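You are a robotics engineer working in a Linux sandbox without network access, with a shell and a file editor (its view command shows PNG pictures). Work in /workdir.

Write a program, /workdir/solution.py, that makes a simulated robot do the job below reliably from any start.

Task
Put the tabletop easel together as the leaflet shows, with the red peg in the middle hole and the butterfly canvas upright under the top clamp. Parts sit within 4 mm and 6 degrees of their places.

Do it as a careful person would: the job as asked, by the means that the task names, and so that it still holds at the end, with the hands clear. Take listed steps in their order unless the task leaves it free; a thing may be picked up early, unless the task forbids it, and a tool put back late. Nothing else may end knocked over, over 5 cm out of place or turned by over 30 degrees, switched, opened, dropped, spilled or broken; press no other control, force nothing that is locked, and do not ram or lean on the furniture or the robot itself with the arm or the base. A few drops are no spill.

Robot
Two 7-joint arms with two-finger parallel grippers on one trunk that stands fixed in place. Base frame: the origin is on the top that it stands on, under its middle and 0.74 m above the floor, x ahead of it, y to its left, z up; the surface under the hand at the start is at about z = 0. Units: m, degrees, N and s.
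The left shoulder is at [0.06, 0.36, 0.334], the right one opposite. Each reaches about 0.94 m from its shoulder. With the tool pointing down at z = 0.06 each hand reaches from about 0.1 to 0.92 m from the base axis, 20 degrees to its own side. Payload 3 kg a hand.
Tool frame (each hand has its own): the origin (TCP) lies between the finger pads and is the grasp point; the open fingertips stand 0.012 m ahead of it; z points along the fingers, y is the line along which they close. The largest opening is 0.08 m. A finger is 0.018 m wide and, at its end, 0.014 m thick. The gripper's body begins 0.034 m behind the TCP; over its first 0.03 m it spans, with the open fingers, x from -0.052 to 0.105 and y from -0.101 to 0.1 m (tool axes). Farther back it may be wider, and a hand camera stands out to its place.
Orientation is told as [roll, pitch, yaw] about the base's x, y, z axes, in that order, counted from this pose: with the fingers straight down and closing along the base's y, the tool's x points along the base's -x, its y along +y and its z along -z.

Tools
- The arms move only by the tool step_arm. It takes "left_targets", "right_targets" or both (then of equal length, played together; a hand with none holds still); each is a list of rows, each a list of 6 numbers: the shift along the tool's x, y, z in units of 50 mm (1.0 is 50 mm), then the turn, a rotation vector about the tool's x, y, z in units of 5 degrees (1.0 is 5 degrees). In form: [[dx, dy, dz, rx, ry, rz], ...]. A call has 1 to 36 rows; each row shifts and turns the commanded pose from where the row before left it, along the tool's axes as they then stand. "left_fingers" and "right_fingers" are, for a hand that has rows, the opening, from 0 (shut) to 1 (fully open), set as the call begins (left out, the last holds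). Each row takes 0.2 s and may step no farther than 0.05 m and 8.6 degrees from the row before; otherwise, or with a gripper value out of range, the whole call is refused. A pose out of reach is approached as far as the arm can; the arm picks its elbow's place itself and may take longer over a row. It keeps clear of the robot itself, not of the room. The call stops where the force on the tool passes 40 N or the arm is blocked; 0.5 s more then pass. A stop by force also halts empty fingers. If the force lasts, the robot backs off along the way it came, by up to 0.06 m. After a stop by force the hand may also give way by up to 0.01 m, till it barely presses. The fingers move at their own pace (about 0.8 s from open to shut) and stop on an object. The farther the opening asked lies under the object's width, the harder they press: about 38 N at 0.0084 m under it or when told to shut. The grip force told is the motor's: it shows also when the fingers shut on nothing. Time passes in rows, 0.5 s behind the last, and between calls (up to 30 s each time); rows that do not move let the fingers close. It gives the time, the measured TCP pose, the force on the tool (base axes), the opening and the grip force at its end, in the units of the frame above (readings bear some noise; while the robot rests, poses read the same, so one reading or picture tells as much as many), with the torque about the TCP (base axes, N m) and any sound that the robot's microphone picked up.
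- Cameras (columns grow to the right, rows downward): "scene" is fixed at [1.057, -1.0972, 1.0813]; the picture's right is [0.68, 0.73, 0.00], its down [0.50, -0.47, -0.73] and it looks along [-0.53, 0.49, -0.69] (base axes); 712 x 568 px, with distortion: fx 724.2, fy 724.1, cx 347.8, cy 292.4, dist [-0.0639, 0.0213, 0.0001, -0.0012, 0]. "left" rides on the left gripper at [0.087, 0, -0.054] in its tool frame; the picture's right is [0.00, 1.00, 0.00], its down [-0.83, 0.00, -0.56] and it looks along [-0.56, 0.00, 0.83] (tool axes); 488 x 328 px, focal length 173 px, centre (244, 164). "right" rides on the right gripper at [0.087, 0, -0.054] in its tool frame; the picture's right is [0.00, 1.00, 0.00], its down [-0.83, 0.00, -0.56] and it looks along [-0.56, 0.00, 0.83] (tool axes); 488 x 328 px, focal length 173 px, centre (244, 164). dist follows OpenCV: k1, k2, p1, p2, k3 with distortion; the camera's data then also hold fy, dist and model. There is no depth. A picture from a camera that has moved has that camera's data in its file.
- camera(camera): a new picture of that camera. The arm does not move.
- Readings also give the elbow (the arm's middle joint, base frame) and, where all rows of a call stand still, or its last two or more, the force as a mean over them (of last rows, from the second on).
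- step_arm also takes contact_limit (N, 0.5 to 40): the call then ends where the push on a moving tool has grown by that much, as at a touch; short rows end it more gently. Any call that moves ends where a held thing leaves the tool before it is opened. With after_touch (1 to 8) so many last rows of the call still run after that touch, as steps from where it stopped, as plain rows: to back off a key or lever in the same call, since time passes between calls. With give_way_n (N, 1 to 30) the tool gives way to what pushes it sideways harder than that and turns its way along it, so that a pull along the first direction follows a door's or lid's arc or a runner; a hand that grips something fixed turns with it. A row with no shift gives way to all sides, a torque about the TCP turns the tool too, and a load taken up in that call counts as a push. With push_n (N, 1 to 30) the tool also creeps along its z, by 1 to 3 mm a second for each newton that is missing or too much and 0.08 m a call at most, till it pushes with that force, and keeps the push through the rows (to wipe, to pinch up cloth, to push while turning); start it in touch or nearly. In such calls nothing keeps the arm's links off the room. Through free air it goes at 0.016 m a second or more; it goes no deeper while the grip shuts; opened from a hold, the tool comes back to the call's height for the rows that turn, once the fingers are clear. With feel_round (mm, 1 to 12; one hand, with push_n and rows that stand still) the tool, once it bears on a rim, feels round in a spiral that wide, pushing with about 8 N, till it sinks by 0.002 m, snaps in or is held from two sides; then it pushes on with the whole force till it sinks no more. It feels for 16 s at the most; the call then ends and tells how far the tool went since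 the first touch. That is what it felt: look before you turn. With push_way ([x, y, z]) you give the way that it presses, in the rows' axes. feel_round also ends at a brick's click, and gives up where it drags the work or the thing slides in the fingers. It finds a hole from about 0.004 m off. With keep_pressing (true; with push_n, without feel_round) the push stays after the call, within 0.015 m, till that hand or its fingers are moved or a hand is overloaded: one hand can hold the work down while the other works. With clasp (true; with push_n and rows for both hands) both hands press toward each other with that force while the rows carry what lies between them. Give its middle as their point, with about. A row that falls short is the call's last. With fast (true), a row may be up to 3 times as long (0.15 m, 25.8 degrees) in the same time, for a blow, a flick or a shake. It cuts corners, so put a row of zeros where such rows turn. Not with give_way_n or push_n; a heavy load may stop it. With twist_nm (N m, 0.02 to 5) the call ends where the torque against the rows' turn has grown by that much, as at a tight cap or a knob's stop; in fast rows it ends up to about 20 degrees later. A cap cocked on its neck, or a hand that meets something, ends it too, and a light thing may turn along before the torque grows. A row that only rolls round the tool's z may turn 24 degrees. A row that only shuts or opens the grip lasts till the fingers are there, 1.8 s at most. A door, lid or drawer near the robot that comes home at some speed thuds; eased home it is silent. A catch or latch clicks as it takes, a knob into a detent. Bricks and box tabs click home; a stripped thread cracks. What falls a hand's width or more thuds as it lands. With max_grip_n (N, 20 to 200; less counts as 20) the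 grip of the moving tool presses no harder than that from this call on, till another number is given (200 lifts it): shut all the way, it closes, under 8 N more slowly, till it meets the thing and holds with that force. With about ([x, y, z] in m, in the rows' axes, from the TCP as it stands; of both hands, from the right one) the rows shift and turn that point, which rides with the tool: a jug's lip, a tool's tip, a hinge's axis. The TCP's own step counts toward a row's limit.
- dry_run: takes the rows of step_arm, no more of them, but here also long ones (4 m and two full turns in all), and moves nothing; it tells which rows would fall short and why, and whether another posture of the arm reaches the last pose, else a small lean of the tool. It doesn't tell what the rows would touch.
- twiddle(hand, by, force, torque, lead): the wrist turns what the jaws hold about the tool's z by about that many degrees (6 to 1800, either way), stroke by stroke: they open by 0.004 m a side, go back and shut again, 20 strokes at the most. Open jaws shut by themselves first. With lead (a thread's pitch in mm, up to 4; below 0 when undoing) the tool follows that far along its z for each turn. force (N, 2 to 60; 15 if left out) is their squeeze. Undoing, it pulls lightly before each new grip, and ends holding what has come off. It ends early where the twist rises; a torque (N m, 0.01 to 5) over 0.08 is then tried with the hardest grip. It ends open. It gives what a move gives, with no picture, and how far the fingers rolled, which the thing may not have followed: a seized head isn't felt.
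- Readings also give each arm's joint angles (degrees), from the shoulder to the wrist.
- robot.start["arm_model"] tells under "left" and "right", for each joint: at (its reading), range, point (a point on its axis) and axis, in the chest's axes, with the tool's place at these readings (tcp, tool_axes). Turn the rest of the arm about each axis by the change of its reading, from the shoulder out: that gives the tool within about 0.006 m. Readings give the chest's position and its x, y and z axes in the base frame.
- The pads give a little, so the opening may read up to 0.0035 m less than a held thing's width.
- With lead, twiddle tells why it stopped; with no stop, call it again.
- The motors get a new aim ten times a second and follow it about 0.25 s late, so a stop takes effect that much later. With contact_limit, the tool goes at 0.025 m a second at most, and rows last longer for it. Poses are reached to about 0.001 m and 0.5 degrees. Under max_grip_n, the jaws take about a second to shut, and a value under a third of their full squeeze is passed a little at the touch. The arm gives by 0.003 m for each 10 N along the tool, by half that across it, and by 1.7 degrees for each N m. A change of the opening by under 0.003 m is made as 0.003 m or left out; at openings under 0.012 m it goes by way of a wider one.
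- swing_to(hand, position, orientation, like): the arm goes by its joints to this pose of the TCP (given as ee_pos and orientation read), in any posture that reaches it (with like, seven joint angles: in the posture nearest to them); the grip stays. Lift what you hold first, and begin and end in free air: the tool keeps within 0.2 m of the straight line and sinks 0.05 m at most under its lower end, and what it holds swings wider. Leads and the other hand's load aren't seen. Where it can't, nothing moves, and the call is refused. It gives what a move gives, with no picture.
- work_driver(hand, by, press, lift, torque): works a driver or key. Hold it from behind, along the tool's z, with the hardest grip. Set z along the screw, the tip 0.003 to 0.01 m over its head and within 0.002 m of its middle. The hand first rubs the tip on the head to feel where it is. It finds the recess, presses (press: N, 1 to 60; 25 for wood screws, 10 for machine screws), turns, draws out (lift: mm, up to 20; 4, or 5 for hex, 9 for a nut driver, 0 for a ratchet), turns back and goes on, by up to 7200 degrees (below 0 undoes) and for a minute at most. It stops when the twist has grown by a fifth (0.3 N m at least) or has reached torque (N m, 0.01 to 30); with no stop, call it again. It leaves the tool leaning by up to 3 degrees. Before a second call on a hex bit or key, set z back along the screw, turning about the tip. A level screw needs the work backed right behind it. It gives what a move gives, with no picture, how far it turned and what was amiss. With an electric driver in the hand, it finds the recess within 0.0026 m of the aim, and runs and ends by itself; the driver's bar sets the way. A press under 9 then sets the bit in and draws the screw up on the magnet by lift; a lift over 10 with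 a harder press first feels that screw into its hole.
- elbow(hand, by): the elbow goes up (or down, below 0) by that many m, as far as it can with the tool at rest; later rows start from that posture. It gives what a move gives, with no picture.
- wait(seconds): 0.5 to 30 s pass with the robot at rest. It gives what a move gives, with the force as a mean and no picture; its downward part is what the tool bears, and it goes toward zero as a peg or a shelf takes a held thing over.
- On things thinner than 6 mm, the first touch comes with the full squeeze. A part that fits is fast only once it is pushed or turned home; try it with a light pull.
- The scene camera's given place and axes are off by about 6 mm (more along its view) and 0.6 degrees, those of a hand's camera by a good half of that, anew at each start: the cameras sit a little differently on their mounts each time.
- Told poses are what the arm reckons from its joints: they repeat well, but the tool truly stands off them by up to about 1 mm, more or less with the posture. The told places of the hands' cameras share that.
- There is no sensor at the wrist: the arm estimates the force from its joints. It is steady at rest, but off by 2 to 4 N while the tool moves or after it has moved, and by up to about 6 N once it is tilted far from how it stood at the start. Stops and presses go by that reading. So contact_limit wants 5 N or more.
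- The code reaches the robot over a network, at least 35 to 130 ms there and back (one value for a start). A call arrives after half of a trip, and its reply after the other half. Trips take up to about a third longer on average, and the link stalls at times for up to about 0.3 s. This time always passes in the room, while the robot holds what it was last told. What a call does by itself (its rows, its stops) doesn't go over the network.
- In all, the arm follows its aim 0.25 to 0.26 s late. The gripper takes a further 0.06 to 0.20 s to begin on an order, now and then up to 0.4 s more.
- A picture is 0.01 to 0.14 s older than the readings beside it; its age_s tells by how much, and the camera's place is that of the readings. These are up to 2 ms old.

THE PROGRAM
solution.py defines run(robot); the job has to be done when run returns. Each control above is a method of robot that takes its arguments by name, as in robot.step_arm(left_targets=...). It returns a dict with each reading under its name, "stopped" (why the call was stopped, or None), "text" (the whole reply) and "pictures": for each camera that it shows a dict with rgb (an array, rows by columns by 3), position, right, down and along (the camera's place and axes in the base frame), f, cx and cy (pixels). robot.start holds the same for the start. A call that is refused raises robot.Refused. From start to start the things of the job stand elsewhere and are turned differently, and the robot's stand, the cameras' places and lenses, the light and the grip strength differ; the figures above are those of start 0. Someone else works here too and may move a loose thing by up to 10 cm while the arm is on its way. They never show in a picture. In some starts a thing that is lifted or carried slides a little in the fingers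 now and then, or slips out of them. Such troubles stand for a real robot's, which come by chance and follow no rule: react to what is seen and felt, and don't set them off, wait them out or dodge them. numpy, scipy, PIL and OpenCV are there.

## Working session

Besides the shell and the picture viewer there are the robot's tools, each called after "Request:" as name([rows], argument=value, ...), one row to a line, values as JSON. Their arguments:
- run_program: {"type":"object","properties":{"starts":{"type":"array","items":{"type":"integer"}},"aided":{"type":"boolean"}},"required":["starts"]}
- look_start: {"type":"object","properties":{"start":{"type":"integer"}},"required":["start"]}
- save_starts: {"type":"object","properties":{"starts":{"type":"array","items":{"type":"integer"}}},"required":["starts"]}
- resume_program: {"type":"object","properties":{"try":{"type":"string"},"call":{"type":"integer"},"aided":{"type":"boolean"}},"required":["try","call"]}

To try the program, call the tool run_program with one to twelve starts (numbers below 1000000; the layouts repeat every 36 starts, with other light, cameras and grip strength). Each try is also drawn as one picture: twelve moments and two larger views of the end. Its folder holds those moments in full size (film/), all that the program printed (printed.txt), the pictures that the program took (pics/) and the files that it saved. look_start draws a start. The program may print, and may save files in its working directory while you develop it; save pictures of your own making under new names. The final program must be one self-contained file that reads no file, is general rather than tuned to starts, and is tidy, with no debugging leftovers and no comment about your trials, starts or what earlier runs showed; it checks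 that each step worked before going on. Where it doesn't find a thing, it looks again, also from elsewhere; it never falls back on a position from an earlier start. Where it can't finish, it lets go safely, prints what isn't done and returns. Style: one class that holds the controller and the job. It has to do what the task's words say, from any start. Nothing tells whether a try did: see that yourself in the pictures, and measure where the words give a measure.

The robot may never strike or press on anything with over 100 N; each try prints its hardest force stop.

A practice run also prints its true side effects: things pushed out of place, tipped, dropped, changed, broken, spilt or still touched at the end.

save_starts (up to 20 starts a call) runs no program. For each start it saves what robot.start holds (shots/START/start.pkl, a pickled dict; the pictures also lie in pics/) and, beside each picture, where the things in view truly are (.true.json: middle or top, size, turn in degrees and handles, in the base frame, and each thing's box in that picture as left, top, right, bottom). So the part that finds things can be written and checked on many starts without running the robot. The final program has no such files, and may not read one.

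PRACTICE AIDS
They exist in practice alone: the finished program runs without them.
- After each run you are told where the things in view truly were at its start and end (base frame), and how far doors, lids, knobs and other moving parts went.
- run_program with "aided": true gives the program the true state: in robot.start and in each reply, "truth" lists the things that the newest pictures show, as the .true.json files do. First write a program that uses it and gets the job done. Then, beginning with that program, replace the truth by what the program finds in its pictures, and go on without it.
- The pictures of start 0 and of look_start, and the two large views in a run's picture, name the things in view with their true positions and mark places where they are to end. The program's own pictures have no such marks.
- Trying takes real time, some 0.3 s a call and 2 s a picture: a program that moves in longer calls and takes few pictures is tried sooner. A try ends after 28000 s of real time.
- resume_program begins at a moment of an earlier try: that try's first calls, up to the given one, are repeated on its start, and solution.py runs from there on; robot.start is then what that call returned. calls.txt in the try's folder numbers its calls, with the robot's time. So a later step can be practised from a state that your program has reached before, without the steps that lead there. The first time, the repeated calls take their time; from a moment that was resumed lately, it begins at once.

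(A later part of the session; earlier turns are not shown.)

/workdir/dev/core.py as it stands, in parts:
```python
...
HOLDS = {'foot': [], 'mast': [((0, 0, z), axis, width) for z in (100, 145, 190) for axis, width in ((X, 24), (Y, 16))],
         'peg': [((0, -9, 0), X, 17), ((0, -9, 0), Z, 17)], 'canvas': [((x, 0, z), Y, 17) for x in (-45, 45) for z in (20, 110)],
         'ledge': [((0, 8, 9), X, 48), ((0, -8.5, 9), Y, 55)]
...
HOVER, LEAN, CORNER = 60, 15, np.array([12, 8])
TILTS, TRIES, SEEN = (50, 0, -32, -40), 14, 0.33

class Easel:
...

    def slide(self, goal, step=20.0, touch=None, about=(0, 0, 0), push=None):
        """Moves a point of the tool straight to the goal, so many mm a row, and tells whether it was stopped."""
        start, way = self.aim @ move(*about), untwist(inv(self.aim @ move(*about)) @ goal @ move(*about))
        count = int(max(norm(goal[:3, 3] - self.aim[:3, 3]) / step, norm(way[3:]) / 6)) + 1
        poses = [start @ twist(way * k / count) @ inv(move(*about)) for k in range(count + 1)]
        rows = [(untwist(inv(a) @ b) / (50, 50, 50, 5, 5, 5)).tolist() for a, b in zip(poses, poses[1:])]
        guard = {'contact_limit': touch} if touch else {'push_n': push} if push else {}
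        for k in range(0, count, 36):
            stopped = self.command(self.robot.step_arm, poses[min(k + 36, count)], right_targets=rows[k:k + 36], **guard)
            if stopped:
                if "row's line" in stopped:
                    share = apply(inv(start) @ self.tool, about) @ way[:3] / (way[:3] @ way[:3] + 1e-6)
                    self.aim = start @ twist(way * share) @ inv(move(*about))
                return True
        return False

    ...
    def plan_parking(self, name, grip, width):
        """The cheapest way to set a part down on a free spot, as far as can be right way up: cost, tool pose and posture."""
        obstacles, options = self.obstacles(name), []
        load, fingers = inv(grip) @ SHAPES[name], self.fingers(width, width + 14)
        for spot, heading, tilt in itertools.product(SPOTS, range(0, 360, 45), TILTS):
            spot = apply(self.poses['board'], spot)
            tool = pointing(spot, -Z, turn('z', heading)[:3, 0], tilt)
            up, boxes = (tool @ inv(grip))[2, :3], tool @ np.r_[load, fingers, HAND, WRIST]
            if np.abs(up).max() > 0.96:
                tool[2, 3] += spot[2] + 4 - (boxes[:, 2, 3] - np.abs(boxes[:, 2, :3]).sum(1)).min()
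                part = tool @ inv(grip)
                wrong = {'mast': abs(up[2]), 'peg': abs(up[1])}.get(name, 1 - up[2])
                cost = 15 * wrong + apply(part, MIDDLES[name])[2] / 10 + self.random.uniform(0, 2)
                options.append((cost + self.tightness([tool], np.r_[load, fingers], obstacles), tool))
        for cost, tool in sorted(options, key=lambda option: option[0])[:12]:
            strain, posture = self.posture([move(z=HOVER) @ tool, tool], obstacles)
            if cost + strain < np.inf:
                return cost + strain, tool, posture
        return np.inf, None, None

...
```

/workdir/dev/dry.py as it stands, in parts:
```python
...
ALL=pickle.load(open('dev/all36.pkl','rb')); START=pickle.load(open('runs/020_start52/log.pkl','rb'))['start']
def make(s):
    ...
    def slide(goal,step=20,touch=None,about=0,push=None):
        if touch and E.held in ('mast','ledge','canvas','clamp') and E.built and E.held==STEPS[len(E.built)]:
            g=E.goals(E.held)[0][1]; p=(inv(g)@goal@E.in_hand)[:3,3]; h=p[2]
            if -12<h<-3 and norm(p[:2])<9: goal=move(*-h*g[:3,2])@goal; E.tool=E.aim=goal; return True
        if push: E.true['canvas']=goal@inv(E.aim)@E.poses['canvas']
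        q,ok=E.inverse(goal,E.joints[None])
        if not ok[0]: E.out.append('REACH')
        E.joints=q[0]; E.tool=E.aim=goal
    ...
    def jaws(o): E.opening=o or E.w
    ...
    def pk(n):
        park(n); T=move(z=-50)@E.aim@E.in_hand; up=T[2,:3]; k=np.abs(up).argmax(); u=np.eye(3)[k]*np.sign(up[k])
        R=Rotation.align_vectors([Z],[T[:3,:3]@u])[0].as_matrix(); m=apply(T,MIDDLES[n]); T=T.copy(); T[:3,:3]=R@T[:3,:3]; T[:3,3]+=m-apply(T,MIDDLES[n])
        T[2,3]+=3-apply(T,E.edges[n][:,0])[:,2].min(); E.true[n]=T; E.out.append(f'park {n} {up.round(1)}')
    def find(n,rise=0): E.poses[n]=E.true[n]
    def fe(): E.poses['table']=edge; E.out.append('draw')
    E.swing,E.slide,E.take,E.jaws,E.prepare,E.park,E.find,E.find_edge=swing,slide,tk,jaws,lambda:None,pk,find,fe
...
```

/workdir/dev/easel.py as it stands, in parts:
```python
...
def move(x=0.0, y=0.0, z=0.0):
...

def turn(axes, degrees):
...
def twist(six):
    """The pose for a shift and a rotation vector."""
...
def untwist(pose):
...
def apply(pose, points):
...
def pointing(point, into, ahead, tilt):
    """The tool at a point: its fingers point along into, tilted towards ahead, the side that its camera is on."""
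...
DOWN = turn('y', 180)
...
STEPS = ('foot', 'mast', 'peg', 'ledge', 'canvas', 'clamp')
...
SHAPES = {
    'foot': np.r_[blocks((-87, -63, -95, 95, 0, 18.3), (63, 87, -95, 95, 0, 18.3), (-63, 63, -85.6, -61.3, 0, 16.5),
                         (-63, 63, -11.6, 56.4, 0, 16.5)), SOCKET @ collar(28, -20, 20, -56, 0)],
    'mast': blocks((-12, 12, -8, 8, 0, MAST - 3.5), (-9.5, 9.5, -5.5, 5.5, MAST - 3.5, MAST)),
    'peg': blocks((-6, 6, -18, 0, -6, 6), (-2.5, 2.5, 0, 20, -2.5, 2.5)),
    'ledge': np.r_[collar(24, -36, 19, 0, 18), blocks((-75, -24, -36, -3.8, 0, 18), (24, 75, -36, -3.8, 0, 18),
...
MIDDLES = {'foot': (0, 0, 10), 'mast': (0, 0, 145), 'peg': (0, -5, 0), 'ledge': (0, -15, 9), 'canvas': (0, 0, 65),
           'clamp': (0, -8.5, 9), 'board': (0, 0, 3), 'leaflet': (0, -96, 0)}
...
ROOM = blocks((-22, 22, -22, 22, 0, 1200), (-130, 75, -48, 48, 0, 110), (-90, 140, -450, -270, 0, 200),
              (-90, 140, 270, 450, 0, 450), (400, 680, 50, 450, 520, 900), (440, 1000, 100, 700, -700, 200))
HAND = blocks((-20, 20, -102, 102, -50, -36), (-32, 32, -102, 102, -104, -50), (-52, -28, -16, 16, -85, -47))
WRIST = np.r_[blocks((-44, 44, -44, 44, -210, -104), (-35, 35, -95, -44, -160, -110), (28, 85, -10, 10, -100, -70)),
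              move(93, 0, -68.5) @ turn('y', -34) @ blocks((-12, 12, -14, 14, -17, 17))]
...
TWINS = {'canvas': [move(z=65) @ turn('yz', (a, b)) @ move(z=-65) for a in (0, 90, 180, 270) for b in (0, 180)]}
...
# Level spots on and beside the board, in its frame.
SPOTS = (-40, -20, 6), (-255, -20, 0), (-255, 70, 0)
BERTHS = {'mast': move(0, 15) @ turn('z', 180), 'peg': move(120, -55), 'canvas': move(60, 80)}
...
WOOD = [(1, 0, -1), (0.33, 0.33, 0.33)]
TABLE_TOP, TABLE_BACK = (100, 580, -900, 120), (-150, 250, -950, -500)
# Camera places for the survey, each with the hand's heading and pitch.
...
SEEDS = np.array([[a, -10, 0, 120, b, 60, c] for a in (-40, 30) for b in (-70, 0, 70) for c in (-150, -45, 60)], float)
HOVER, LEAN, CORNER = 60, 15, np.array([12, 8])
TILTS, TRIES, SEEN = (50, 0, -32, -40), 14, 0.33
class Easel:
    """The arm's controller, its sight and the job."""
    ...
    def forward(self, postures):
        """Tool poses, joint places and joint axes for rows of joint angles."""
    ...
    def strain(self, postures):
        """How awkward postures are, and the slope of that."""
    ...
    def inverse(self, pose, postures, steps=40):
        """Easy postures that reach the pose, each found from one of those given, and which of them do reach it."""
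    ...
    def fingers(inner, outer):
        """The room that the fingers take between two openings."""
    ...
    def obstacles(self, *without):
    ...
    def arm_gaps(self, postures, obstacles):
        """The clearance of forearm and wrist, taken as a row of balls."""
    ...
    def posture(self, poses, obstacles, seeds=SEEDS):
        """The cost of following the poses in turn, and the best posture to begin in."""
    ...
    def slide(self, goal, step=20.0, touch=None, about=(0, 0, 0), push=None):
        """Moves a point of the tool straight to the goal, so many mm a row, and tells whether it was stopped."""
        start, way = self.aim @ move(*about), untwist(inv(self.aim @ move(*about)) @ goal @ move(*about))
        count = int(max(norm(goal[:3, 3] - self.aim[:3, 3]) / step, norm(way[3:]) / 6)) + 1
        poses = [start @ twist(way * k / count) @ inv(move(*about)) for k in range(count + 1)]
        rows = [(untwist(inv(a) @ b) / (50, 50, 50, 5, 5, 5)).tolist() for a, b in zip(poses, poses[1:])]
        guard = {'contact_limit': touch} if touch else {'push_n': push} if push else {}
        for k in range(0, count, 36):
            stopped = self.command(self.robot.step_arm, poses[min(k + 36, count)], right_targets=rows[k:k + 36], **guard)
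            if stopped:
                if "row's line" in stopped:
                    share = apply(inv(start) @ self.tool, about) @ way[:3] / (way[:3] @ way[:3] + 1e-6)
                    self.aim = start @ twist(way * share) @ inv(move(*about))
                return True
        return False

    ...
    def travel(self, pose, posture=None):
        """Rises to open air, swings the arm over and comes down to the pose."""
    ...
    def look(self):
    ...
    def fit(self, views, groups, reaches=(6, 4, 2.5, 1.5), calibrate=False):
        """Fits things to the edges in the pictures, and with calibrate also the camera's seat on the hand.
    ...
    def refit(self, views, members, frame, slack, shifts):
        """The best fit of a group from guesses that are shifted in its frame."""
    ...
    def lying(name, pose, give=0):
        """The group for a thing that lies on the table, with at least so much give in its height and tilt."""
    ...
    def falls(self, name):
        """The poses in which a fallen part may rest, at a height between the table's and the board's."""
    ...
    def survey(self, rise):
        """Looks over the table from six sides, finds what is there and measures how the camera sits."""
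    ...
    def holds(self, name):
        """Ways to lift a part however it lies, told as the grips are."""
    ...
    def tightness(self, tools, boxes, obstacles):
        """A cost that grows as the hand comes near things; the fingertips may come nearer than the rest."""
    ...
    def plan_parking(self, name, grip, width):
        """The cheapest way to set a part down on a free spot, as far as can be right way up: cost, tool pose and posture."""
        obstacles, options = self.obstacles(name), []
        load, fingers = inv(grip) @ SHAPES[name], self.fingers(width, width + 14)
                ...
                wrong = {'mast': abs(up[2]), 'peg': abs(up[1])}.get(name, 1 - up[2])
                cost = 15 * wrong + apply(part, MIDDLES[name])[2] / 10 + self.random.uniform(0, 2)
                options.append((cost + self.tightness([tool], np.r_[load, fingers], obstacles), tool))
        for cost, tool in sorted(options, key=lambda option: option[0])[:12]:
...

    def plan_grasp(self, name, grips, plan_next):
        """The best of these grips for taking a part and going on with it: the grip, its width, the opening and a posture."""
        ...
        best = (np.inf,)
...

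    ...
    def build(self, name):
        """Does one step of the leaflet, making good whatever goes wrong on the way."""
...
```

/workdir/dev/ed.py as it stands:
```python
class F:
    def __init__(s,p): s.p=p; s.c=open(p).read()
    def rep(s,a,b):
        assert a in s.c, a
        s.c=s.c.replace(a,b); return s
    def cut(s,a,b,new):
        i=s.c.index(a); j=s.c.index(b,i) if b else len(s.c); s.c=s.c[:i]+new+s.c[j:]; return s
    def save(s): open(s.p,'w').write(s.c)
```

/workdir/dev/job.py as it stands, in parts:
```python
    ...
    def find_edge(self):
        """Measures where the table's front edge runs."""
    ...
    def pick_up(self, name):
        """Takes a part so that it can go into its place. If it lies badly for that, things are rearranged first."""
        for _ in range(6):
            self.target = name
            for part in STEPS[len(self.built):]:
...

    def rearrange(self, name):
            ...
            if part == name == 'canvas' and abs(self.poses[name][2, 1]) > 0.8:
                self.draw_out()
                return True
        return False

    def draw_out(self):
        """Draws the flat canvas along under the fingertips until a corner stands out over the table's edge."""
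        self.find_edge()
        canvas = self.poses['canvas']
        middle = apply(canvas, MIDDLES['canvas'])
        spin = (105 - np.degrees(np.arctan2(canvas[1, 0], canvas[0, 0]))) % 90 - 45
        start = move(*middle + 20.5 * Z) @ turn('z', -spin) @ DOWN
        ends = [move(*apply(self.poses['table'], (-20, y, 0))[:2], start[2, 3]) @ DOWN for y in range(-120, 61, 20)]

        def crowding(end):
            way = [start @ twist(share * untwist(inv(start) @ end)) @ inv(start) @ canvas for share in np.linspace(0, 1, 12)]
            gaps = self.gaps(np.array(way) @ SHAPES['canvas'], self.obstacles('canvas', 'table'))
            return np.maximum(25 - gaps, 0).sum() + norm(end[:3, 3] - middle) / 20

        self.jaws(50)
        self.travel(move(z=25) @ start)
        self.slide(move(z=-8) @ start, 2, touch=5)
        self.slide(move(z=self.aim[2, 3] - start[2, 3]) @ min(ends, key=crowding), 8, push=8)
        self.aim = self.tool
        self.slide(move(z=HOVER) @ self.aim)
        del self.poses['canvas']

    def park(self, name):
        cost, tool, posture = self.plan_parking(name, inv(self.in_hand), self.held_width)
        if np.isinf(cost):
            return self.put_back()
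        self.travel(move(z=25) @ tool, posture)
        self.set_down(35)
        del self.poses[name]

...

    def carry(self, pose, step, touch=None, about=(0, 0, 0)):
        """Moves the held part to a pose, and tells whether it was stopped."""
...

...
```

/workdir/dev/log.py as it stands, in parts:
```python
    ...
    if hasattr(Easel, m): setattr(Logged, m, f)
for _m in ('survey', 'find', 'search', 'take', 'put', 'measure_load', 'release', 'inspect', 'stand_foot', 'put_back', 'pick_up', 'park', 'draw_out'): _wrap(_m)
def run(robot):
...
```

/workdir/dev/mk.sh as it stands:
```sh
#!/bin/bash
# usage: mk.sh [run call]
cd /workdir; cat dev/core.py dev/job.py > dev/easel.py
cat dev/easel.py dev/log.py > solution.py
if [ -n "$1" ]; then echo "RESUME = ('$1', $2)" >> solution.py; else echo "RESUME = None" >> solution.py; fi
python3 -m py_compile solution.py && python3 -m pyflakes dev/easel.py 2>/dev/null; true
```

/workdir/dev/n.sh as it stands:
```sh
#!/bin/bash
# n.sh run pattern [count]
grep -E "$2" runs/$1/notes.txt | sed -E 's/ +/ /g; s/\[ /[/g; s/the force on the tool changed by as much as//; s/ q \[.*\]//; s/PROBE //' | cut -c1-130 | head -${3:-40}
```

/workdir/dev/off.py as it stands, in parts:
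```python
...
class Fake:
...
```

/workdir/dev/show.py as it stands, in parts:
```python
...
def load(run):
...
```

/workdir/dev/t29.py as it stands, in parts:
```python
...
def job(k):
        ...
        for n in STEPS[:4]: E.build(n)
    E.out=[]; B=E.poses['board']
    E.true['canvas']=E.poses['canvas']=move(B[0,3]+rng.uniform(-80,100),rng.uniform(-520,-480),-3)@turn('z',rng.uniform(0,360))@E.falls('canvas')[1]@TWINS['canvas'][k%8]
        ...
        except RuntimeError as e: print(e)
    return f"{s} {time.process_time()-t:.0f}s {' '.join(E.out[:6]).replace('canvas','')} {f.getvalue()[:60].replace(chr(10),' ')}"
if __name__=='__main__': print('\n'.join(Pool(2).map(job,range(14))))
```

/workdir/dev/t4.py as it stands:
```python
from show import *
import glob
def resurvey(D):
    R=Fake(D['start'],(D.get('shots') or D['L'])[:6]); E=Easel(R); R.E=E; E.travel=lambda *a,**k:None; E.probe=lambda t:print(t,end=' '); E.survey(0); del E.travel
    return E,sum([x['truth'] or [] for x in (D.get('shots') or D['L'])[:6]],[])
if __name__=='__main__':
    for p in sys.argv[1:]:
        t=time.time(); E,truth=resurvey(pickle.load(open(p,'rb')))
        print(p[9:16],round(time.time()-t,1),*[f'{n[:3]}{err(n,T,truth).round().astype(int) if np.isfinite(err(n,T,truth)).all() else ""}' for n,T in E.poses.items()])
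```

```bash
cd /workdir; cat > dev/t30.py <<'E'
from dry import *
E=make(43)
with contextlib.redirect_stdout(io.StringIO()):
    for n in STEPS[:4]: E.build(n)
E.poses['canvas']=move(350,-480)@turn('z',30)@TWINS['canvas'][2]
print(E.poses['canvas'][2,:3]); ob=E.obstacles('canvas')
H=E.holds('canvas'); print(len(H))
for c,g,w in H:
    if c: continue
    T=E.poses['canvas']@g; t=E.tightness([T],E.fingers(w,w+22),ob)
    if t<np.inf:
        k=E.posture([T],ob)[0]; c2,tool,q=E.plan_parking('canvas',g,w)
        if T[2,3]>60: print(g[[0,2],3],T[2,:3].round(1),round(t,1),round(k,1),round(c2,1),tool is not None and (tool@inv(g))[2,:3].round(1))
for hd in (0,180):
  print([round(E.posture([move(x,-500,20)@turn('z',hd+a)@DOWN],ob)[0],1) for x in (280,380,530) for a in (-45,0,45)])
E
python3 dev/t30.py | sed 's/np.float64//g'
```

```text
[-1.  0.  0.]
90
[-45.  20.] [ 0.8  0.  -0.6] 0.2 inf 23.2 [-1.  0.  0.]
[-45.  20.] [ 0.  0. -1.] 0.1 4.9 25.5 [-1.  0.  0.]
[-45.  20.] [-0.  0. -1.] 0.1 inf 25.7 [-1.  0.  0.]
[-45.  20.] [-0.5  0.  -0.8] 0.2 inf 21.6 [-1.   0.   0.1]
[-45.  20.] [-0.6  0.  -0.8] 0.2 5.8 26.1 [-1.  0.  0.]
[-45.  20.] [1. 0. 0.] 0.7 inf 40.5 [ 0.  0. -1.]
[-45.  20.] [ 0.8  0.  -0.5] 0.2 inf 26.1 [-1.   0.  -0.1]
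[-45.  20.] [ 0.8  0.  -0.6] 0.2 inf 24.7 [-1.  0.  0.]
[-45.  20.] [-0.6  0.  -0.8] 0.2 5.8 25.7 [-1.  0. -0.]
[-45. 110.] [ 0.  0. -1.] 0.1 3.2 24.9 [-1.  0.  0.]
[-45. 110.] [-0.5  0.  -0.8] 0.1 2.2 10.3 [-0.1  0.   1. ]
[-45. 110.] [-0.6  0.  -0.8] 0.1 1.6 8.2 [0. 0. 1.]
[-45. 110.] [ 0.8  0.  -0.6] 0.1 0.1 8.7 [-0.  0.  1.]
[-45. 110.] [-0.  0. -1.] 0.1 2.1 24.9 [-1.  0.  0.]
[-45. 110.] [-0.6  0.  -0.8] 0.1 1.6 8.3 [0. 0. 1.]
[-45. 110.] [ 1.  0. -0.] 0.2 0.1 10.7 [0. 0. 1.]
[-45. 110.] [ 0.8  0.  -0.5] 0.1 0.1 8.9 [0. 0. 1.]
[-45. 110.] [ 0.8  0.  -0.6] 0.1 0.1 14.2 [0. 0. 1.]
[(3.5), (inf), (4.6), (1.3), (1.3), (1.3), (0.2), (0.1), (0.1)]
[(2.4), (2.3), (2.4), (1.4), (1.5), (1.4), (0.3), (0.5), (0.6)]
```

```bash
cd /workdir; python3 - <<'E'
import sys; sys.path.insert(0,'dev')
from ed import F
j=F('dev/job.py')
j.cut("    def draw_out(","    def park(",'''    def draw_out(self):
        """Draws the flat canvas along under the fingertips until a corner stands out over the table's edge."""
        self.find_edge()
        canvas = self.poses['canvas']
        x, y, z = apply(canvas, MIDDLES['canvas'])
        spin = (105 - np.degrees(np.arctan2(canvas[1, 0], canvas[0, 0]))) % 90 - 45
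        options = []
        for along, heading in itertools.product(range(-120, 41, 20), (0, 180)):
            start = move(x, y, z + 20.5) @ turn('z', heading - spin) @ DOWN
            end = move(*apply(self.poses['table'], (-20, along, 0))[:2], z + 20.5) @ turn('z', heading) @ DOWN
            tools = np.array([start @ twist(share * untwist(inv(start) @ end)) for share in np.linspace(0, 1, 9)])
            gaps = self.gaps(tools @ inv(start) @ canvas @ SHAPES['canvas'], self.obstacles('canvas', 'table'))
            cost, posture = self.posture(tools[::4], self.obstacles())
            cost += self.tightness(tools, self.fingers(50, 50), self.obstacles('canvas'))
            options.append((cost + np.maximum(25 - gaps, 0).sum() / 20 + abs(along + 60) / 40, start, end, posture))
        cost, start, end, posture = min(options, key=lambda option: option[0])
        if np.isinf(cost):
            return False
        self.jaws(50)
        self.travel(move(z=25) @ start, posture)
        self.slide(move(z=-8) @ start, 2, touch=5)
        self.slide(move(z=self.aim[2, 3] - start[2, 3]) @ end, 8, push=8)
        self.aim = self.tool
        self.slide(move(z=HOVER) @ self.aim)
        del self.poses['canvas']
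        return True

''')
j.rep("""> 0.8:
                self.draw_out()
                return True""","""> 0.8 and self.draw_out():
                return True""")
j.save()
f=F('dev/dry.py'); f.rep("E.out.append('REACH')","E.out.append(f'REACH{goal[:3,3].round()}{E.held}')").rep("E.out.append(f'park {n} {up.round(1)}')","E.out.append(f'park {n} {up.round().astype(int)}@{(inv(E.poses[\"board\"])@T@(*MIDDLES[n],1))[:2].round()}')").save()
f=F('dev/t29.py'); f.rep("E.out=[]; B","easel.TRIES=1; E.out=[]; B").save()
E
dev/mk.sh; OMP_NUM_THREADS=1 timeout 560 python3 dev/t29.py 2>&1 | tail -14 | tr -s ' ' | cut -c1-200
```

```text
36 15s draw draw draw draw draw draw Setback: the canvas lies where it cannot be gripped. the can
37 5s draw REACH[ 316. -482. 54.]None REACH[ 316. -482. 21.]None REACH[ 329. -198. 116.] REACH[ 329. -198. 176.]None park [-1 0 0]@[-61. -60.] 
38 5s draw REACH[ 305. -508. 54.]None REACH[ 305. -508. 21.]None REACH[ 352. -471. 105.] park [1 0 0]@[-257. 24.] 
39 17s draw REACH[ 214. -511. 54.]None REACH[ 214. -511. 21.]None draw draw draw Setback: the canvas lies where it cannot be gripped. the can
40 4s draw park [0 0 1]@[-85. -17.] 
41 10s draw REACH[ 317. -488. 54.]None REACH[ 317. -488. 21.]None park [-1 0 0]@[-252. 115.] park [-1 0 0]@[-285. 14.] 
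42 6s draw REACH[ 326. -468. 165.]None park [1 0 0]@[-291. 8.] 
43 20s draw park [ 0 0 -1]@[-285. -53.] park [1 0 0]@[-257. 115.] park [1 0 0]@[-257. 25.] park [1 0 0]@[-225. 13.] park [1 0 0]@[-257. 25.] Setback: the canvas lies where it cannot be gripped. the ca
44 5s draw REACH[ 219. -481. 54.]None REACH[ 219. -481. 21.]None REACH[ 426. -510. 21.]None REACH[ 426. -510. 81.]None Setback: no clear way was found. the canvas would not go int
45 14s draw REACH[ 360. -461. 105.] park [1 0 0]@[-250. 25.] park [1 0 0]@[-250. 115.] park [1 0 0]@[-298. -54.] 
46 5s draw REACH[ 365. -460. 105.] park [1 0 0]@[-300. -18.] 
47 7s draw REACH[ 235. -500. 54.]None REACH[ 235. -500. 21.]None draw 
48 1s draw Setback: the canvas lies where it cannot be gripped. the can
50 4s draw park [0 0 1]@[-285. 14.] 
```

```bash
cd /workdir; cat > dev/t31.py <<'E'
from dry import *
E=make(43); print(E.limits.T); ob=E.obstacles()
for p in ((316,-482,54),(280,-500,20),(235,-500,21),(360,-461,105)):
    T=move(*p)@DOWN; q,ok=E.inverse(T,SEEDS); t=E.forward(q)[0]; e=norm(t[:,:3,3]-p,axis=1); k=np.argsort(E.strain(q)[0]+e)[:3]
    for i in k: print(p,q[i].round(),ok[i],e[i].round(2),E.strain(q)[0][i].round(1),E.arm_gaps(q[i:i+1],ob).round())
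E
python3 dev/t31.py
```

```text
[[-164.  -99. -164.    6. -164.  -33. -209.]
 [ 164.   99.  164.  174.  164.  179.  119.]]
(316, -482, 54) [  4.   5. -19. 170.  36.   3. -50.] False 30.59 2.5 [52.]
(316, -482, 54) [ -20.   20.   -7.  143. -160.  -18. -205.] False 30.23 7.1 [68.]
(316, -482, 54) [ -7.   4. -11. 170.  23.   2. -41.] False 43.24 2.4 [49.]
(280, -500, 20) [-49.  18.  30. 170.  53. -11. -73.] False 11.45 3.1 [23.]
(280, -500, 20) [-49.  17.  29. 170.  52. -11. -72.] False 14.44 3.1 [23.]
(280, -500, 20) [-16.  17. -29. 170. -51. -11.   7.] False 15.1 3.0 [-19.]
(235, -500, 21) [ -15.   17.   -3.  164.  117.    1. -135.] True 0.0 2.2 [30.]
(235, -500, 21) [ -57.   17.   -1.  163. -121.   -0.   62.] True 0.0 2.3 [27.]
(235, -500, 21) [ -57.   17.   -1.  163. -121.   -0.   62.] True 0.0 2.3 [27.]
(360, -461, 105) [  52.  -74.  -94.  163.  -88.   73. -205.] False 2.39 5.7 [20.]
(360, -461, 105) [ 10.  -8. -34. 170. -16.  17.  -8.] False 6.73 2.6 [50.]
(360, -461, 105) [-43.  -8.  29. 170.  13.  17. -28.] False 7.9 2.6 [60.]
```

```bash
cd /workdir; cat > dev/t32.py <<'E'
from dry import *
for s in (44,39,36,48,63):
    E=make(s)
    with contextlib.redirect_stdout(io.StringIO()):
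        for n in STEPS[:4]: E.build(n)
    E.find_edge(); xe=E.poses['table'][0,3]; ob=E.obstacles('canvas'); print(s,round(xe),end=': ')
    for a in (45,52,60,67):
        R=turn('z',a); o=''
        for y in range(-600,-280,30):
            p=apply(R,(45,-45,8.5))+(xe-20,y,0); T=pointing(p,-R[:3,0],-R[:3,1],0); tools=[T@move(z=-60),T,move(z=60)@T]
            k=E.posture(tools,ob)[0]; t=E.tightness(tools,E.fingers(17,39),ob)
            o+='x' if np.isinf(t) else '-' if np.isinf(k) else str(min(9,int(k+t)))
        print(a,o,end='  ')
    print()
E
python3 dev/t32.py
```

```text
44 446: 45 00000000000  52 00000000000  60 00000000000  67 11111000111  
39 496: 45 111111111--  52 1111111111-  60 11111111111  67 11111111111  
36 546: 45 -----------  52 000111-----  60 000000111--  67 -----------  
48 548: 45 -----------  52 111112-----  60 11111111---  67 -----------  
63 547: 45 -----------  52 111111-----  60 00000011---  67 -----------  
```

```bash
cd /workdir; python3 - <<'E'
import sys; sys.path.insert(0,'dev')
from ed import F
j=F('dev/job.py')
j.cut("    def draw_out(","    def park(",'''    def draw_out(self):
        """Draws the flat canvas along under the fingertips until a corner stands out over the table's edge."""
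        self.find_edge()
        way = self.plan_drawing()
        if not way:
            return False
        start, end, posture = way
        self.jaws(50)
        self.travel(move(z=25) @ start, posture)
        self.slide(move(z=-8) @ start, 2, touch=5)
        self.slide(move(z=self.aim[2, 3] - start[2, 3]) @ end, 8, push=8)
        self.aim = self.tool
        self.slide(move(z=HOVER) @ self.aim)
        del self.poses['canvas']
        return True

''')
j.save()
c=F('dev/core.py')
c.rep("    def plan_grasp(",'''    def plan_drawing(self):
        """The best way to draw the flat canvas to the table's edge: the tool's first and last pose, and a posture."""
        canvas, best = self.poses['canvas'], (np.inf,)
        middle = apply(canvas, MIDDLES['canvas'])
        spin = (SKEW + 45 - np.degrees(np.arctan2(*(canvas[:2, 0][::-1])))) % 90 - 45
        for along, ahead, tilt in itertools.product(range(-120, 1, 20), (X, -X), (0, 35)):
            touching = pointing((0, 0, 8.5), -Z, ahead, tilt) @ move(9 * (tilt > 0) * -1, 0, -12)
            goal = (*apply(self.poses['table'], (-20, along, 0))[:2], middle[2])
            frames = np.array([move(*middle + share * (goal - middle)) @ turn('z', (share - 1) * spin) for share in np.linspace(0, 1, 7)])
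            gaps = self.gaps(frames @ inv(frames[0]) @ canvas @ SHAPES['canvas'], self.obstacles('canvas', 'table'))
            tools = frames @ touching
            cost, posture = self.posture([move(z=HOVER) @ tools[0], *tools[::2], move(z=HOVER) @ tools[-1]], self.obstacles())
            cost += self.tightness(tools, self.fingers(50, 50), self.obstacles('canvas')) + np.maximum(25 - gaps, 0).sum() / 20
            best = min(best, (cost + abs(along + 60) / 60, tools[0], tools[-1], posture), key=lambda option: option[0])
        return best[1:]

    def plan_grasp(''')
c.rep("HOVER, LEAN, CORNER = 60, 15, np.array([12, 8])","HOVER, LEAN, SKEW, CORNER = 60, 15, 57, np.array([12, 8])")
c.rep("{'push_n': push} if push else {}","{'push_n': push, 'push_way': (-start[2, :3]).tolist()} if push else {}")
c.rep("SPOTS = (-40, -20, 6), (-255, -20, 0), (-255, 70, 0)","SPOTS = (-40, -20, 6), (-255, -40, 0), (255, -10, 0), (255, 60, 0)")
c.rep("(100, 580, -900, 120)","(100, 580, -900, 180)")
c.rep("""cost = 15 * wrong + apply(part, MIDDLES[name])[2] / 10 + self.random.uniform(0, 2)
""","""cramped = max(420 - norm((spot - self.pivots[0])[:2]), 0)
                cost = 15 * wrong + apply(part, MIDDLES[name])[2] / 10 + cramped / 40 + self.random.uniform(0, 2)
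""")
c.save()
E
python3 - <<'E'
import sys; sys.path.insert(0,'/workdir/dev')
from easel import *
T=pointing((0,0,0),-Z,X,35); print(apply(T,[(9,0,12),(-9,0,12)]).round(1))
E
dev/mk.sh; OMP_NUM_THREADS=1 timeout 560 python3 dev/t29.py 2>&1 | tail -14 | tr -s ' ' | cut -c1-200
```

```text
[[ 14.3   0.   -4.7]
 [ -0.5   0.  -15. ]]
36 8s draw park [1 0 0]@[220. 88.] 
37 4s draw park [-1 0 0]@[253. 105.] 
38 7s draw park [1 0 0]@[224. 27.] REACH[283. 43. 175.] 
39 7s draw park [1 0 0]@[226. 25.] 
40 7s draw park [0 0 1]@[225. 24.] 
41 8s draw park [-1 0 0]@[225. 24.] 
42 7s draw park [1 0 0]@[226. 26.] REACH[283. 51. 175.] 
43 23s draw park [ 0 0 -1]@[300. 62.] park [1 0 0]@[310. -8.] park [1 0 0]@[306. 62.] Setback: no clear way was found. the canvas would not go int
44 2s draw 
45 12s draw park [1 0 0]@[300. 55.] park [0 0 1]@[285. 84.] 
46 6s draw park [1 0 0]@[300. 58.] 
47 6s draw park [0 0 1]@[260. 15.] 
48 9s draw park [-1 0 0]@[256. 15.] park [-1 0 0]@[223. 91.] 
50 5s draw park [0 0 1]@[300. 58.] 
```

```bash
cd /workdir; python3 - <<'E'
import sys; sys.path.insert(0,'dev')
from ed import F
F('dev/core.py').rep("(X, -X), (0, 35)):","(X, -X), (10, 35)):").rep("move(9 * (tilt > 0) * -1, 0, -12)","move(9, 0, -12)").save()
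E
dev/mk.sh 026_start70 127; echo done
```

```text
done
```

Request:
resume_program(try="026_start70", call=127, aided=true)

```text
start 70: the program ran to its end; ended at 704 s after 351 calls; force stops 0; side effects: none; picture: runs/027_start70/film.png
truly, at the start (base frame, m): easel foot middle [0.316, -0.604, 0.035], turned 116.0 degrees; easel mast middle [0.318, -0.252, 0.021], turned -178.0 degrees; ledge peg middle [0.382, -0.129, 0.015], turned 92.0 degrees; canvas ledge middle [0.401, -0.329, 0.019], turned 92.0 degrees; butterfly canvas middle [0.251, -0.195, 0.071], turned 92.0 degrees; top clamp middle [0.392, -0.197, 0.02], turned 92.0 degrees; easel parts board middle [0.333, -0.252, 0.01], turned 92.0 degrees; easel leaflet middle [0.054, -0.722, 0.133], turned 95.0 degrees
truly, at the end (base frame, m): easel foot middle [0.373, -0.69, 0.035], turned -170.0 degrees; easel mast middle [0.383, -0.741, 0.169], turned -170.0 degrees; ledge peg middle [0.379, -0.722, 0.114], turned -154.0 degrees; canvas ledge middle [0.38, -0.725, 0.135], turned -170.0 degrees; butterfly canvas middle [0.381, -0.733, 0.205], turned -170.0 degrees; top clamp middle [0.385, -0.756, 0.272], turned -170.0 degrees; easel parts board middle [0.333, -0.252, 0.01], turned 92.0 degrees
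Setback: the canvas lies where it cannot be gripped.
An outlook is left out: a pose is out of reach.
An outlook is left out: a pose is out of reach.
The easel is put together.
built 6 cpu 81
```

```bash
cd /workdir; dev/n.sh 027_start70 "found|edge|grip|TROUBLE|draw_out\] slide|take canvas\] (fit|slide)|park.*(STOP|slide)|misplacement canvas" 70 | cut -c1-120; python3 - <<'E'
import pickle
D=pickle.load(open('runs/027_start70/log.pkl','rb')); last=None
for i,x in enumerate(D['L']):
    t=[(t['centre'],t['yaw'],t['tilt']) for t in x['truth'] if 'butter' in t['name']]
    if t and t!=last and not x['held']: print(i,x['call'],x['stage'],t); last=t
E
```

```text
[134 search] found 0.68
[143 search] found 0.72
[143 pick_up canvas] grip plan_placing 0
[143 pick_up canvas] grip plan_parking 0
[153 draw_out] edge 0.51
[156 draw_out] slide err [-0.3 -0.1 0.1 0. -0.1 -0.1] F [-1.4, -1.3, 0.4] w 49.9 
[157 draw_out] slide err [0.2 0.2 0.1 0. -0.1 -0.2] F [-1.6, -0.7, 0.7] w 49.9 STOPPED
[158 draw_out] slide err [-0.2 -0.7 -0.1 -0.1 0.1 0.1] F [-3.9, -4.0, 7.9] w 50.4 
[159 draw_out] slide err [-1.2 0.9 2.1 -0. -0.1 -0. ] F [-0.4, -0.9, -1.2] w 49.9 
[167 search] found 0.67
[176 search] found 0.71
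[176 pick_up canvas] grip plan_placing 0
[176 pick_up canvas] grip plan_parking 1
[186 draw_out] edge 0.51
[189 draw_out] slide err [-0. 0.1 0. -0.1 0.1 0. ] F [-1.5, -1.6, -1.1] w 49.9 
[190 draw_out] slide err [0. -0.4 0. -0.1 0.1 0. ] F [-1.7, -0.6, 1.6] w 49.9 STOPPED
[191 draw_out] slide err [-0.7 -0.5 -0.6 -0. -0.1 0.1] F [-3.4, -2.7, 5.7] w 49.9 
[192 draw_out] slide err [-0.3 0.6 2. -0. 0.1 0.1] F [-1.6, 0.9, -2.7] w 49.9 
[200 search] found 0.70
[209 search] found 0.68
[209 pick_up canvas] grip plan_placing 0
[209 pick_up canvas] grip plan_parking 1
[219 draw_out] edge 0.50
[222 draw_out] slide err [0.2 -0.1 -0.3 -0. -0. 0. ] F [-3.3, -0.3, 0.5] w 49.9 
[223 draw_out] slide err [-0.6 0.1 -0.4 -0. 0.1 0. ] F [-2.2, -0.2, 0.6] w 49.9 STOPPED
[224 draw_out] slide err [-0.7 -0.6 -0.3 -0.1 -0.1 0.2] F [-1.5, -3.9, 5.3] w 49.7 
[225 draw_out] slide err [-0.3 0.6 2.2 0. 0. -0.1] F [-1.5, 0.4, 0.5] w 49.9 
[233 search] found 0.66
[242 search] found 0.71
[242 pick_up canvas] grip plan_placing 0
[242 pick_up canvas] grip plan_parking 1
[252 draw_out] edge 0.49
[255 draw_out] slide err [0.2 0. 0.3 -0.2 0.1 0.1] F [-1.8, -1.6, 2.2] w 49.9 
[256 draw_out] slide err [0.4 -0. 0.1 -0. -0. 0.2] F [-0.5, -0.1, 0.5] w 49.9 STOPPED
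[257 draw_out] slide err [-0.7 -0.6 -0.1 -0. -0.1 0.2] F [0.1, -4.4, 6.2] w 49.9 
[258 draw_out] slide err [0.6 0.6 2.3 -0. -0. 0. ] F [-0.8, -1.8, -0.8] w 49.9 
[266 search] found 0.67
[275 search] found 0.71
[275 pick_up canvas] grip plan_placing 0
[275 pick_up canvas] grip plan_parking 1
[285 draw_out] edge 0.52
[288 draw_out] slide err [0. 0.2 -0.1 -0.1 -0.1 0.1] F [-1.0, -1.2, 3.4] w 49.9 
[289 draw_out] slide err [-0. 0.2 -0. -0. -0.1 0.2] F [-2.6, -0.7, 2.3] w 49.9 STOPPED
[290 draw_out] slide err [-0. 0.2 -0.1 -0.1 -0. 0. ] F [-2.4, 0.3, 5.4] w 49.9 
[291 draw_out] slide err [-0.3 -0. 1.7 0. -0. -0. ] F [-0.1, -2.0, -0.6] w 49.9 
[299 search] found 0.68
[308 search] found 0.68
[308 pick_up canvas] grip plan_placing 0
[308 pick_up canvas] grip plan_parking 1
[318 draw_out] edge 0.50
[321 draw_out] slide err [0.3 -0.1 0.3 -0.1 -0. 0.1] F [-1.9, -2.7, 0.7] w 49.9 
[322 draw_out] slide err [0.1 -0.1 0. -0.1 -0. 0.2] F [-1.8, 0.4, 2.8] w 49.9 STOPPED
[323 draw_out] slide err [-0.8 -0.4 0.2 -0. -0.2 0.2] F [1.0, -1.4, 6.6] w 49.9 
[324 draw_out] slide err [0.4 0.3 1.2 -0. 0.1 0.1] F [-2.3, -1.9, -1.4] w 49.9 
[324 pick_up canvas] TROUBLE the canvas lies where it cannot be gripped
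[335 search] found 0.66
[344 search] found 0.69
[344 pick_up canvas] grip plan_placing 0
[344 pick_up canvas] grip plan_parking 1
[354 draw_out] edge 0.49
[357 draw_out] slide err [0.1 0.1 -0.3 0. -0.1 -0.2] F [-1.3, -0.5, 1.7] w 49.9 
[358 draw_out] slide err [-0.1 0.5 -0. 0. -0.2 -0.2] F [-0.4, -1.1, 2.5] w 49.9 STOPPED
[359 draw_out] slide err [-0.3 -0.4 0. -0. 0.1 0.1] F [-2.5, -2.6, 7.9] w 49.7 
[360 draw_out] slide err [0.2 0.5 1.8 0.1 0. -0. ] F [-2.4, -0.2, -0.5] w 49.9 
[368 search] found 0.62
[377 search] found 0.70
[377 pick_up canvas] grip plan_placing 0
[377 pick_up canvas] grip plan_parking [-45. 0. 110. 127. 0. 127.] 17 39 [13. 92. -13. 36. -43. 124. -133.] 1
[384 take canvas] fit v [77] 0.59 canvas [2.9 0.8 -0.3 -0.8 1.1 -0.6]
[384 take canvas] fit v [77] 0.58 canvas [0. -0. 0. -0. 0. -0.]
0 130 find canvas [([0.522, -0.521, 0.009], -140.0, 90)]
10 163 find canvas [([0.526, -0.516, 0.009], -137.0, 90)]
20 196 find canvas [([0.528, -0.514, 0.009], -136.0, 90)]
30 229 find canvas [([0.528, -0.513, 0.009], -135.0, 90)]
40 262 find canvas [([0.528, -0.513, 0.009], -134.0, 90)]
50 295 find canvas [([0.528, -0.512, 0.009], -133.0, 90)]
60 325 start [([0.529, -0.511, 0.009], -132.0, 90)]
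80 403 find canvas [([0.296, 0.035, 0.065], -134.0, 90)]
91 449 release canvas [([0.382, -0.732, 0.205], -170.0, 13)]
96 471 release clamp [([0.381, -0.733, 0.205], -170.0, 13)]
```

```bash
cd /workdir; python3 - <<'E'
import sys; sys.path.insert(0,'dev')
from ed import F
j=F('dev/job.py')
j.cut("    def draw_out(","    def park(",'''    def push_out(self):
        """Pushes the flat canvas towards the table's edge, where a corner that stands out can be gripped."""
        self.find_edge()
        plan = self.plan_pushing()
        if not plan:
            return False
        start, way, posture = plan
        self.jaws(54)
        self.travel(move(z=HOVER) @ start, posture)
        if not self.slide(start, 4, touch=7):
            self.slide(move(*way) @ start, 4, touch=10)
        self.slide(move(z=HOVER) @ self.aim)
        del self.poses['canvas']
        return True

''')
j.rep("self.draw_out()","self.push_out()").rep("for _ in range(6):\n            self.target","for _ in range(8):\n            self.target")
j.save()
c=F('dev/core.py')
c.cut("    def plan_drawing(","    def plan_grasp(",'''    def plan_pushing(self):
        """The best push towards the table's edge for the flat canvas: the tool's first pose, its way, and a posture.

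        The open fingers both bear on one side, or take a corner between them. A long way is not gone at once.
        """
        canvas, best = self.poses['canvas'], (np.inf,)
        middle = apply(canvas, MIDDLES['canvas'])
        for along, side, tilt, high in itertools.product(range(-120, 1, 20), range(0, 360, 45), (0, 18, 35), (8.5, 13)):
            way, back = (apply(self.poses['table'], (-17, along, 0)) - middle) * (1, 1, 0), (canvas @ turn('y', side))[:3, 0]
            if way @ back < -0.9 * norm(way):
                touching = pointing(middle + 65 * back + high * Z, -Z, back * (1, 1, 0) / norm(back[:2]), tilt) @ move(x=9)
                shifts = np.array([move(*way * share) for share in np.linspace(-10 / norm(way), 1 if norm(way) < 60 else 0.75, 7)])
                tools, gaps = shifts @ touching, self.gaps(shifts @ canvas @ SHAPES['canvas'], self.obstacles('canvas', 'table'))
                cost = self.tightness(tools, self.fingers(54, 54), self.obstacles('canvas')) + np.maximum(25 - gaps, 0).sum() / 20
                cost += abs(along + 60) / 60 + high / 4 + self.random.uniform(0, 1)
                if cost < best[0]:
                    strain, posture = self.posture([move(z=HOVER) @ tools[0], *tools[::2]], self.obstacles())
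                    best = min(best, (cost + strain, tools[0], (tools[-1] - tools[0])[:3, 3], posture), key=lambda option: option[0])
        return best[1:]

''')
c.rep("HOVER, LEAN, SKEW, CORNER = 60, 15, 57, np.array([12, 8])","HOVER, LEAN, CORNER = 60, 15, np.array([12, 8])")
c.rep("{'push_n': push, 'push_way': (-start[2, :3]).tolist()} if push else {}","{}").rep(", about=(0, 0, 0), push=None):",", about=(0, 0, 0)):")
c.rep("TILTS, TRIES, SEEN = (50, 0, -32, -40), 14, 0.33","TILTS, TRIES, SEEN = np.arange(-45, 53, 7.5), 14, 0.33")
c.rep("if np.abs(up).max() > 0.96:","if np.abs(up).max() > 0.99:")
c.rep("'canvas': [((x, 0, z), Y, 17) for x in (-45, 45) for z in (20, 110)]","'canvas': [((x, 0, z), Y, 17) for x in (-48, 48) for z in (17, 113)]")
c.save()
F('dev/log.py').rep("'draw_out'","'push_out'").save()
f=F('dev/dry.py'); f.rep("        if push: E.true['canvas']=goal@inv(E.aim)@E.poses['canvas']\n","        if touch==10 and not E.held: w=(goal-E.aim)[:3,3]; E.true['canvas']=move(*w*(1-10/norm(w)))@E.poses['canvas']\n").rep("E.out.append('draw')","E.out.append('push')").save()
f=F('dev/t29.py'); f.rep("E.out[:6]","E.out[:9]").rep("range(14)","range(20)").save()
E
dev/mk.sh; OMP_NUM_THREADS=1 timeout 560 python3 dev/t29.py 2>&1 | tail -20 | tr -s ' ' | sed 's/Setback: the canvas//' | cut -c1-170
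```

```text
36 13s push push park [1 0 0]@[219. 14.] 
37 43s push park [-1 0 0]@[227. -40.] park [0 0 1]@[290. -42.] 
38 1s push  lies where it cannot be gripped. the can
39 1s push  lies where it cannot be gripped. the can
40 4s push 
41 9s push park [-1 0 0]@[292. 58.] 
42 13s push push park [1 0 0]@[252. 101.] 
43 13s push push park [-1 0 0]@[219. 20.] 
44 1s push  lies where it cannot be gripped. the can
45 72s push park [1 0 0]@[261. 114.] park [1 0 0]@[221. 102.] park [1 0 0]@[201. -4.] 
46 9s push park [1 0 0]@[257. 101.] 
47 2s push  lies where it cannot be gripped. the can
48 1s push  lies where it cannot be gripped. the can
50 9s push park [0 0 1]@[252. -58.] 
51 9s push park [0 0 1]@[305. 67.] 
52 11s push park [1 0 0]@[306. -23.] Setback: no clear way was found. the canvas would not go int
53 34s push park [1 0 0]@[252. 27.] park [1 0 0]@[282. 91.] 
54 11s push park [1 0 0]@[204. -6.] 
55 14s push push park [0 0 1]@[251. 108.] 
56 41s push push park [-1 0 0]@[252. -64.] park [-1 0 0]@[309. -13.] 
```

```bash
cd /workdir; cat > dev/t33.py <<'E'
from dry import *
for k in (2,3,8,11,12):
    rng=np.random.default_rng(k); s=[s for s in ALL if ALL[s]][k]; E=make(s)
    with contextlib.redirect_stdout(io.StringIO()):
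        for n in STEPS[:4]: E.build(n)
    B=E.poses['board']; C=E.poses['canvas']=move(B[0,3]+rng.uniform(-80,100),rng.uniform(-520,-480),-3)@turn('z',rng.uniform(0,360))@E.falls('canvas')[1]; E.find_edge()
    m=apply(C,MIDDLES['canvas']); print(s,m.round(),'board',B[:2,3].round()); ob=E.obstacles()
    for side in range(0,360,45):
        back=(C@turn('y',side))[:3,0]
        if back[0]<-0.3:
            o=[]
            for tilt in (-20,0,18,35,50):
                T=pointing(m+75*back+8.5*Z,-Z,back,tilt)@move(x=9); q,ok=E.inverse(T,SEEDS); g=E.arm_gaps(q,ob)
                o.append(f"{'x' if np.isinf(E.tightness([T],E.fingers(54,54),E.obstacles('canvas'))) else ''}{ok.sum()}/{(ok&(g>5)).sum()}/{E.posture([move(z=60)@T,T,move(*-back*80)@T,move(*-back*160)@T],ob)[0]:.0f}")
            print('  ',round(np.degrees(np.arctan2(-back[1],-back[0]))),*o)
E
python3 dev/t33.py
```

```text
38 [ 305. -508.    8.] board [ 338. -215.]
   -67 x5/5/inf x3/3/inf x4/4/inf x13/13/inf x13/13/inf
   -22 x0/0/inf x8/0/inf x0/0/inf x16/16/1 x15/15/0
   23 x8/0/inf x1/0/inf x16/0/inf x18/18/1 x18/18/1
   68 x16/10/2 x18/5/inf x15/14/2 x17/16/2 x17/17/1
39 [ 214. -511.    8.] board [ 278. -180.]
   -72 x0/0/inf x0/0/inf x0/0/inf x0/0/inf x12/6/inf
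   -27 x0/0/inf x0/0/inf x0/0/inf x1/0/inf 16/14/1
   18 x0/0/inf x4/0/inf x0/0/inf x0/0/inf x18/18/inf
   63 x16/6/inf x5/1/inf x11/11/inf x12/12/inf x13/12/inf
44 [ 219. -481.    8.] board [ 240. -235.]
   -65 x0/0/inf x0/0/inf x0/0/inf x0/0/inf x13/10/inf
   -20 x0/0/inf x0/0/inf x0/0/inf x0/0/inf x16/16/inf
   25 x0/0/inf x0/0/inf x0/0/inf x0/0/inf x17/17/inf
   70 13/8/inf 5/1/inf 10/10/inf x11/1/inf x6/6/inf
47 [ 235. -500.    8.] board [ 292. -171.]
   37 x11/4/inf x1/1/inf x13/13/inf x16/0/inf x16/16/inf
   -53 x0/0/inf x0/0/inf x0/0/inf 0/0/inf 15/15/inf
   -8 x0/0/inf x0/0/inf 0/0/inf 0/0/inf 16/16/1
48 [ 294. -482.    8.] board [ 328. -251.]
   -67 x5/0/inf x3/0/inf x0/0/inf x13/12/inf x13/12/inf
   -22 x0/0/inf x0/0/inf x0/0/inf x16/16/inf x15/15/1
   23 x4/0/inf x3/0/inf x5/0/inf x18/17/inf x18/18/1
   68 x16/10/2 x6/1/inf x16/13/inf x16/15/2 x17/15/2
```

```bash
cd /workdir; cat > dev/t34.py <<'E'
from dry import *
E=make(38)
with contextlib.redirect_stdout(io.StringIO()):
    for n in STEPS[:4]: E.build(n)
E.find_edge()
for a in (-67,-22,23):
  back=-turn('z',a)[:3,0]; T=pointing((305,-508,8.5)+75*back+8.5*Z,-Z,back,35)@move(x=9)
  print({n:int(E.gaps(T@np.r_[E.fingers(54,54),HAND,WRIST],P@SHAPES[n]).min()) for n,P in E.poses.items()},E.gaps(T@np.r_[E.fingers(54,54),HAND,WRIST],ROOM).min())
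for s in (38,39,44,47,48,70): print(apply(ALL[s]['leaflet'],[(-210/1.7,-96,0),(210/1.7,-96,0),(210,-96,0)])[:,:2].round().tolist())
E
python3 dev/t34.py
```

```text
{'table': 7, 'board': 19, 'foot': 63, 'leaflet': -9, 'canvas': 163, 'mast': 148, 'ledge': 120, 'clamp': 172, 'peg': 130} 39.886582414227874
{'table': 7, 'board': 33, 'foot': 30, 'leaflet': -6, 'canvas': 165, 'mast': 123, 'ledge': 95, 'clamp': 136, 'peg': 105} 37.776696372541295
{'table': 7, 'board': 37, 'foot': 21, 'leaflet': -6, 'canvas': 194, 'mast': 92, 'ledge': 68, 'clamp': 181, 'peg': 74} 51.59118482769193
[[213.0, -928.0], [214.0, -508.0], [214.0, -360.0]]
[[95.0, -753.0], [131.0, -334.0], [144.0, -188.0]]
[[10.0, -895.0], [46.0, -477.0], [59.0, -330.0]]
[[81.0, -850.0], [81.0, -430.0], [81.0, -283.0]]
[[175.0, -943.0], [230.0, -527.0], [249.0, -381.0]]
[[166.0, -933.0], [130.0, -515.0], [117.0, -368.0]]
```

```bash
cd /workdir; cat > dev/t35.py <<'E'
from t4 import *
from multiprocessing import Pool
ALL=pickle.load(open('dev/all36.pkl','rb'))
def job(p):
    s=int(p[14:16]); D=pickle.load(open(p,'rb')); shots=[x for x in (D.get('shots') or D['L'])[:6] if x.get('stage','survey')=='survey']
    if len(shots)<4: return ''
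    R=Fake(D['start'],shots); E=Easel(R); R.E=E; views=[E.look() for _ in shots]; E.poses=dict(ALL[s])
    E.fit(views,[E.lying(n,E.poses[n]) for n in ('board','foot','mast')],(6,4,2,1.5),calibrate=True)
    L=E.poses.pop('leaflet')@np.diag([1/1.7,1,1,1]); truth=sum([x['truth'] or [] for x in shots],[])
    e=err('leaflet',L,truth); t=time.time()
    P,sup=E.refit(views,{'leaflet':L},L,(10,5,.1,.1,.1,2),[(x,0,0,0,0,0) for x in range(-150,151,15)])
    f=err('leaflet',P['leaflet'],truth)
    return f"{s}:{L[:2,0]@e[:2]:.0f}>{L[:2,0]@f[:2]:.0f},{sup:.1f}"
if __name__=='__main__': print(' '.join(sorted(Pool(2).map(job,glob.glob('runs/007*/survey.pkl')+glob.glob('runs/020*/log.pkl')+glob.glob('runs/026*/log.pkl')))))
E
time OMP_NUM_THREADS=1 timeout 560 python3 dev/t35.py 2>&1 | tail
```

```text
 36:-6>-1,0.7 37:nan>nan,0.6 38:-4>-0,0.6 39:155>1,0.8 40:nan>nan,0.7 41:nan>nan,0.8 42:0>-12,0.4 43:-6>3,0.4 44:nan>nan,0.8 45:-1>3,0.6 46:9>0,0.8 47:nan>nan,0.8 48:-8>-7,0.6 50:-4>1,0.5 51:4>-107,0.7 52:-0>-12,0.6 53:2>-107,0.6 54:-2>0,0.6 55:12>-1,0.6 56:-10>-12,0.7 57:1>1,0.7 58:nan>nan,0.8 59:-1>3,0.5 60:-0>-104,0.5 61:-12>-11,0.6 62:-10>-12,0.5 63:4>117,0.4 64:-7>-0,0.6 65:48>-7,0.4 66:4>0,0.7 67:2>1,0.5 68:-6>2,0.7 69:-6>1,0.6 70:-10>-12,0.4 71:7>-108,0.7
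real	0m18.924s
user	0m34.639s
sys	0m0.412s
```

```bash
cd /workdir; sed -i 's/range(0, 360, 45), (0, 18, 35), (8.5, 13))/range(0, 360, 45), (0, 25, 43), (8.5, 13))/' dev/core.py; python3 - <<'E'
import pickle
D=pickle.load(open('runs/024_start56/log.pkl','rb')); print({k:(v['built'][-1:],v['held'],'canvas' in v['poses']) for k,v in D['snaps'].items()})
E
cat dev/x4.py; dev/mk.sh 024_start56 133
```

```text
{114: (['ledge'], None, True), 133: (['ledge'], None, False)}

def build(s, name):
    s.take('canvas')
    flat = move(400, -500, 3) @ turn('z', 60) @ turn('x', 0)
    s.travel(move(z=40) @ flat @ inv(s.in_hand))
    s.carry(flat @ turn('x', 22), 4)
    s.held = None; s.jaws(80); s.slide(s.aim @ move(z=-70)); s.poses.pop('canvas')
    s.look_round([((400, -400, 300), -45, 15)])
    print([t for t in s.robot.last['truth'] if 'butter' in t['name']], s.robot.n)
    s.snaps[s.robot.n] = copy.deepcopy({k: getattr(s, k) for k in STATE})
    raise LookupError('end')
Logged.build = build
```

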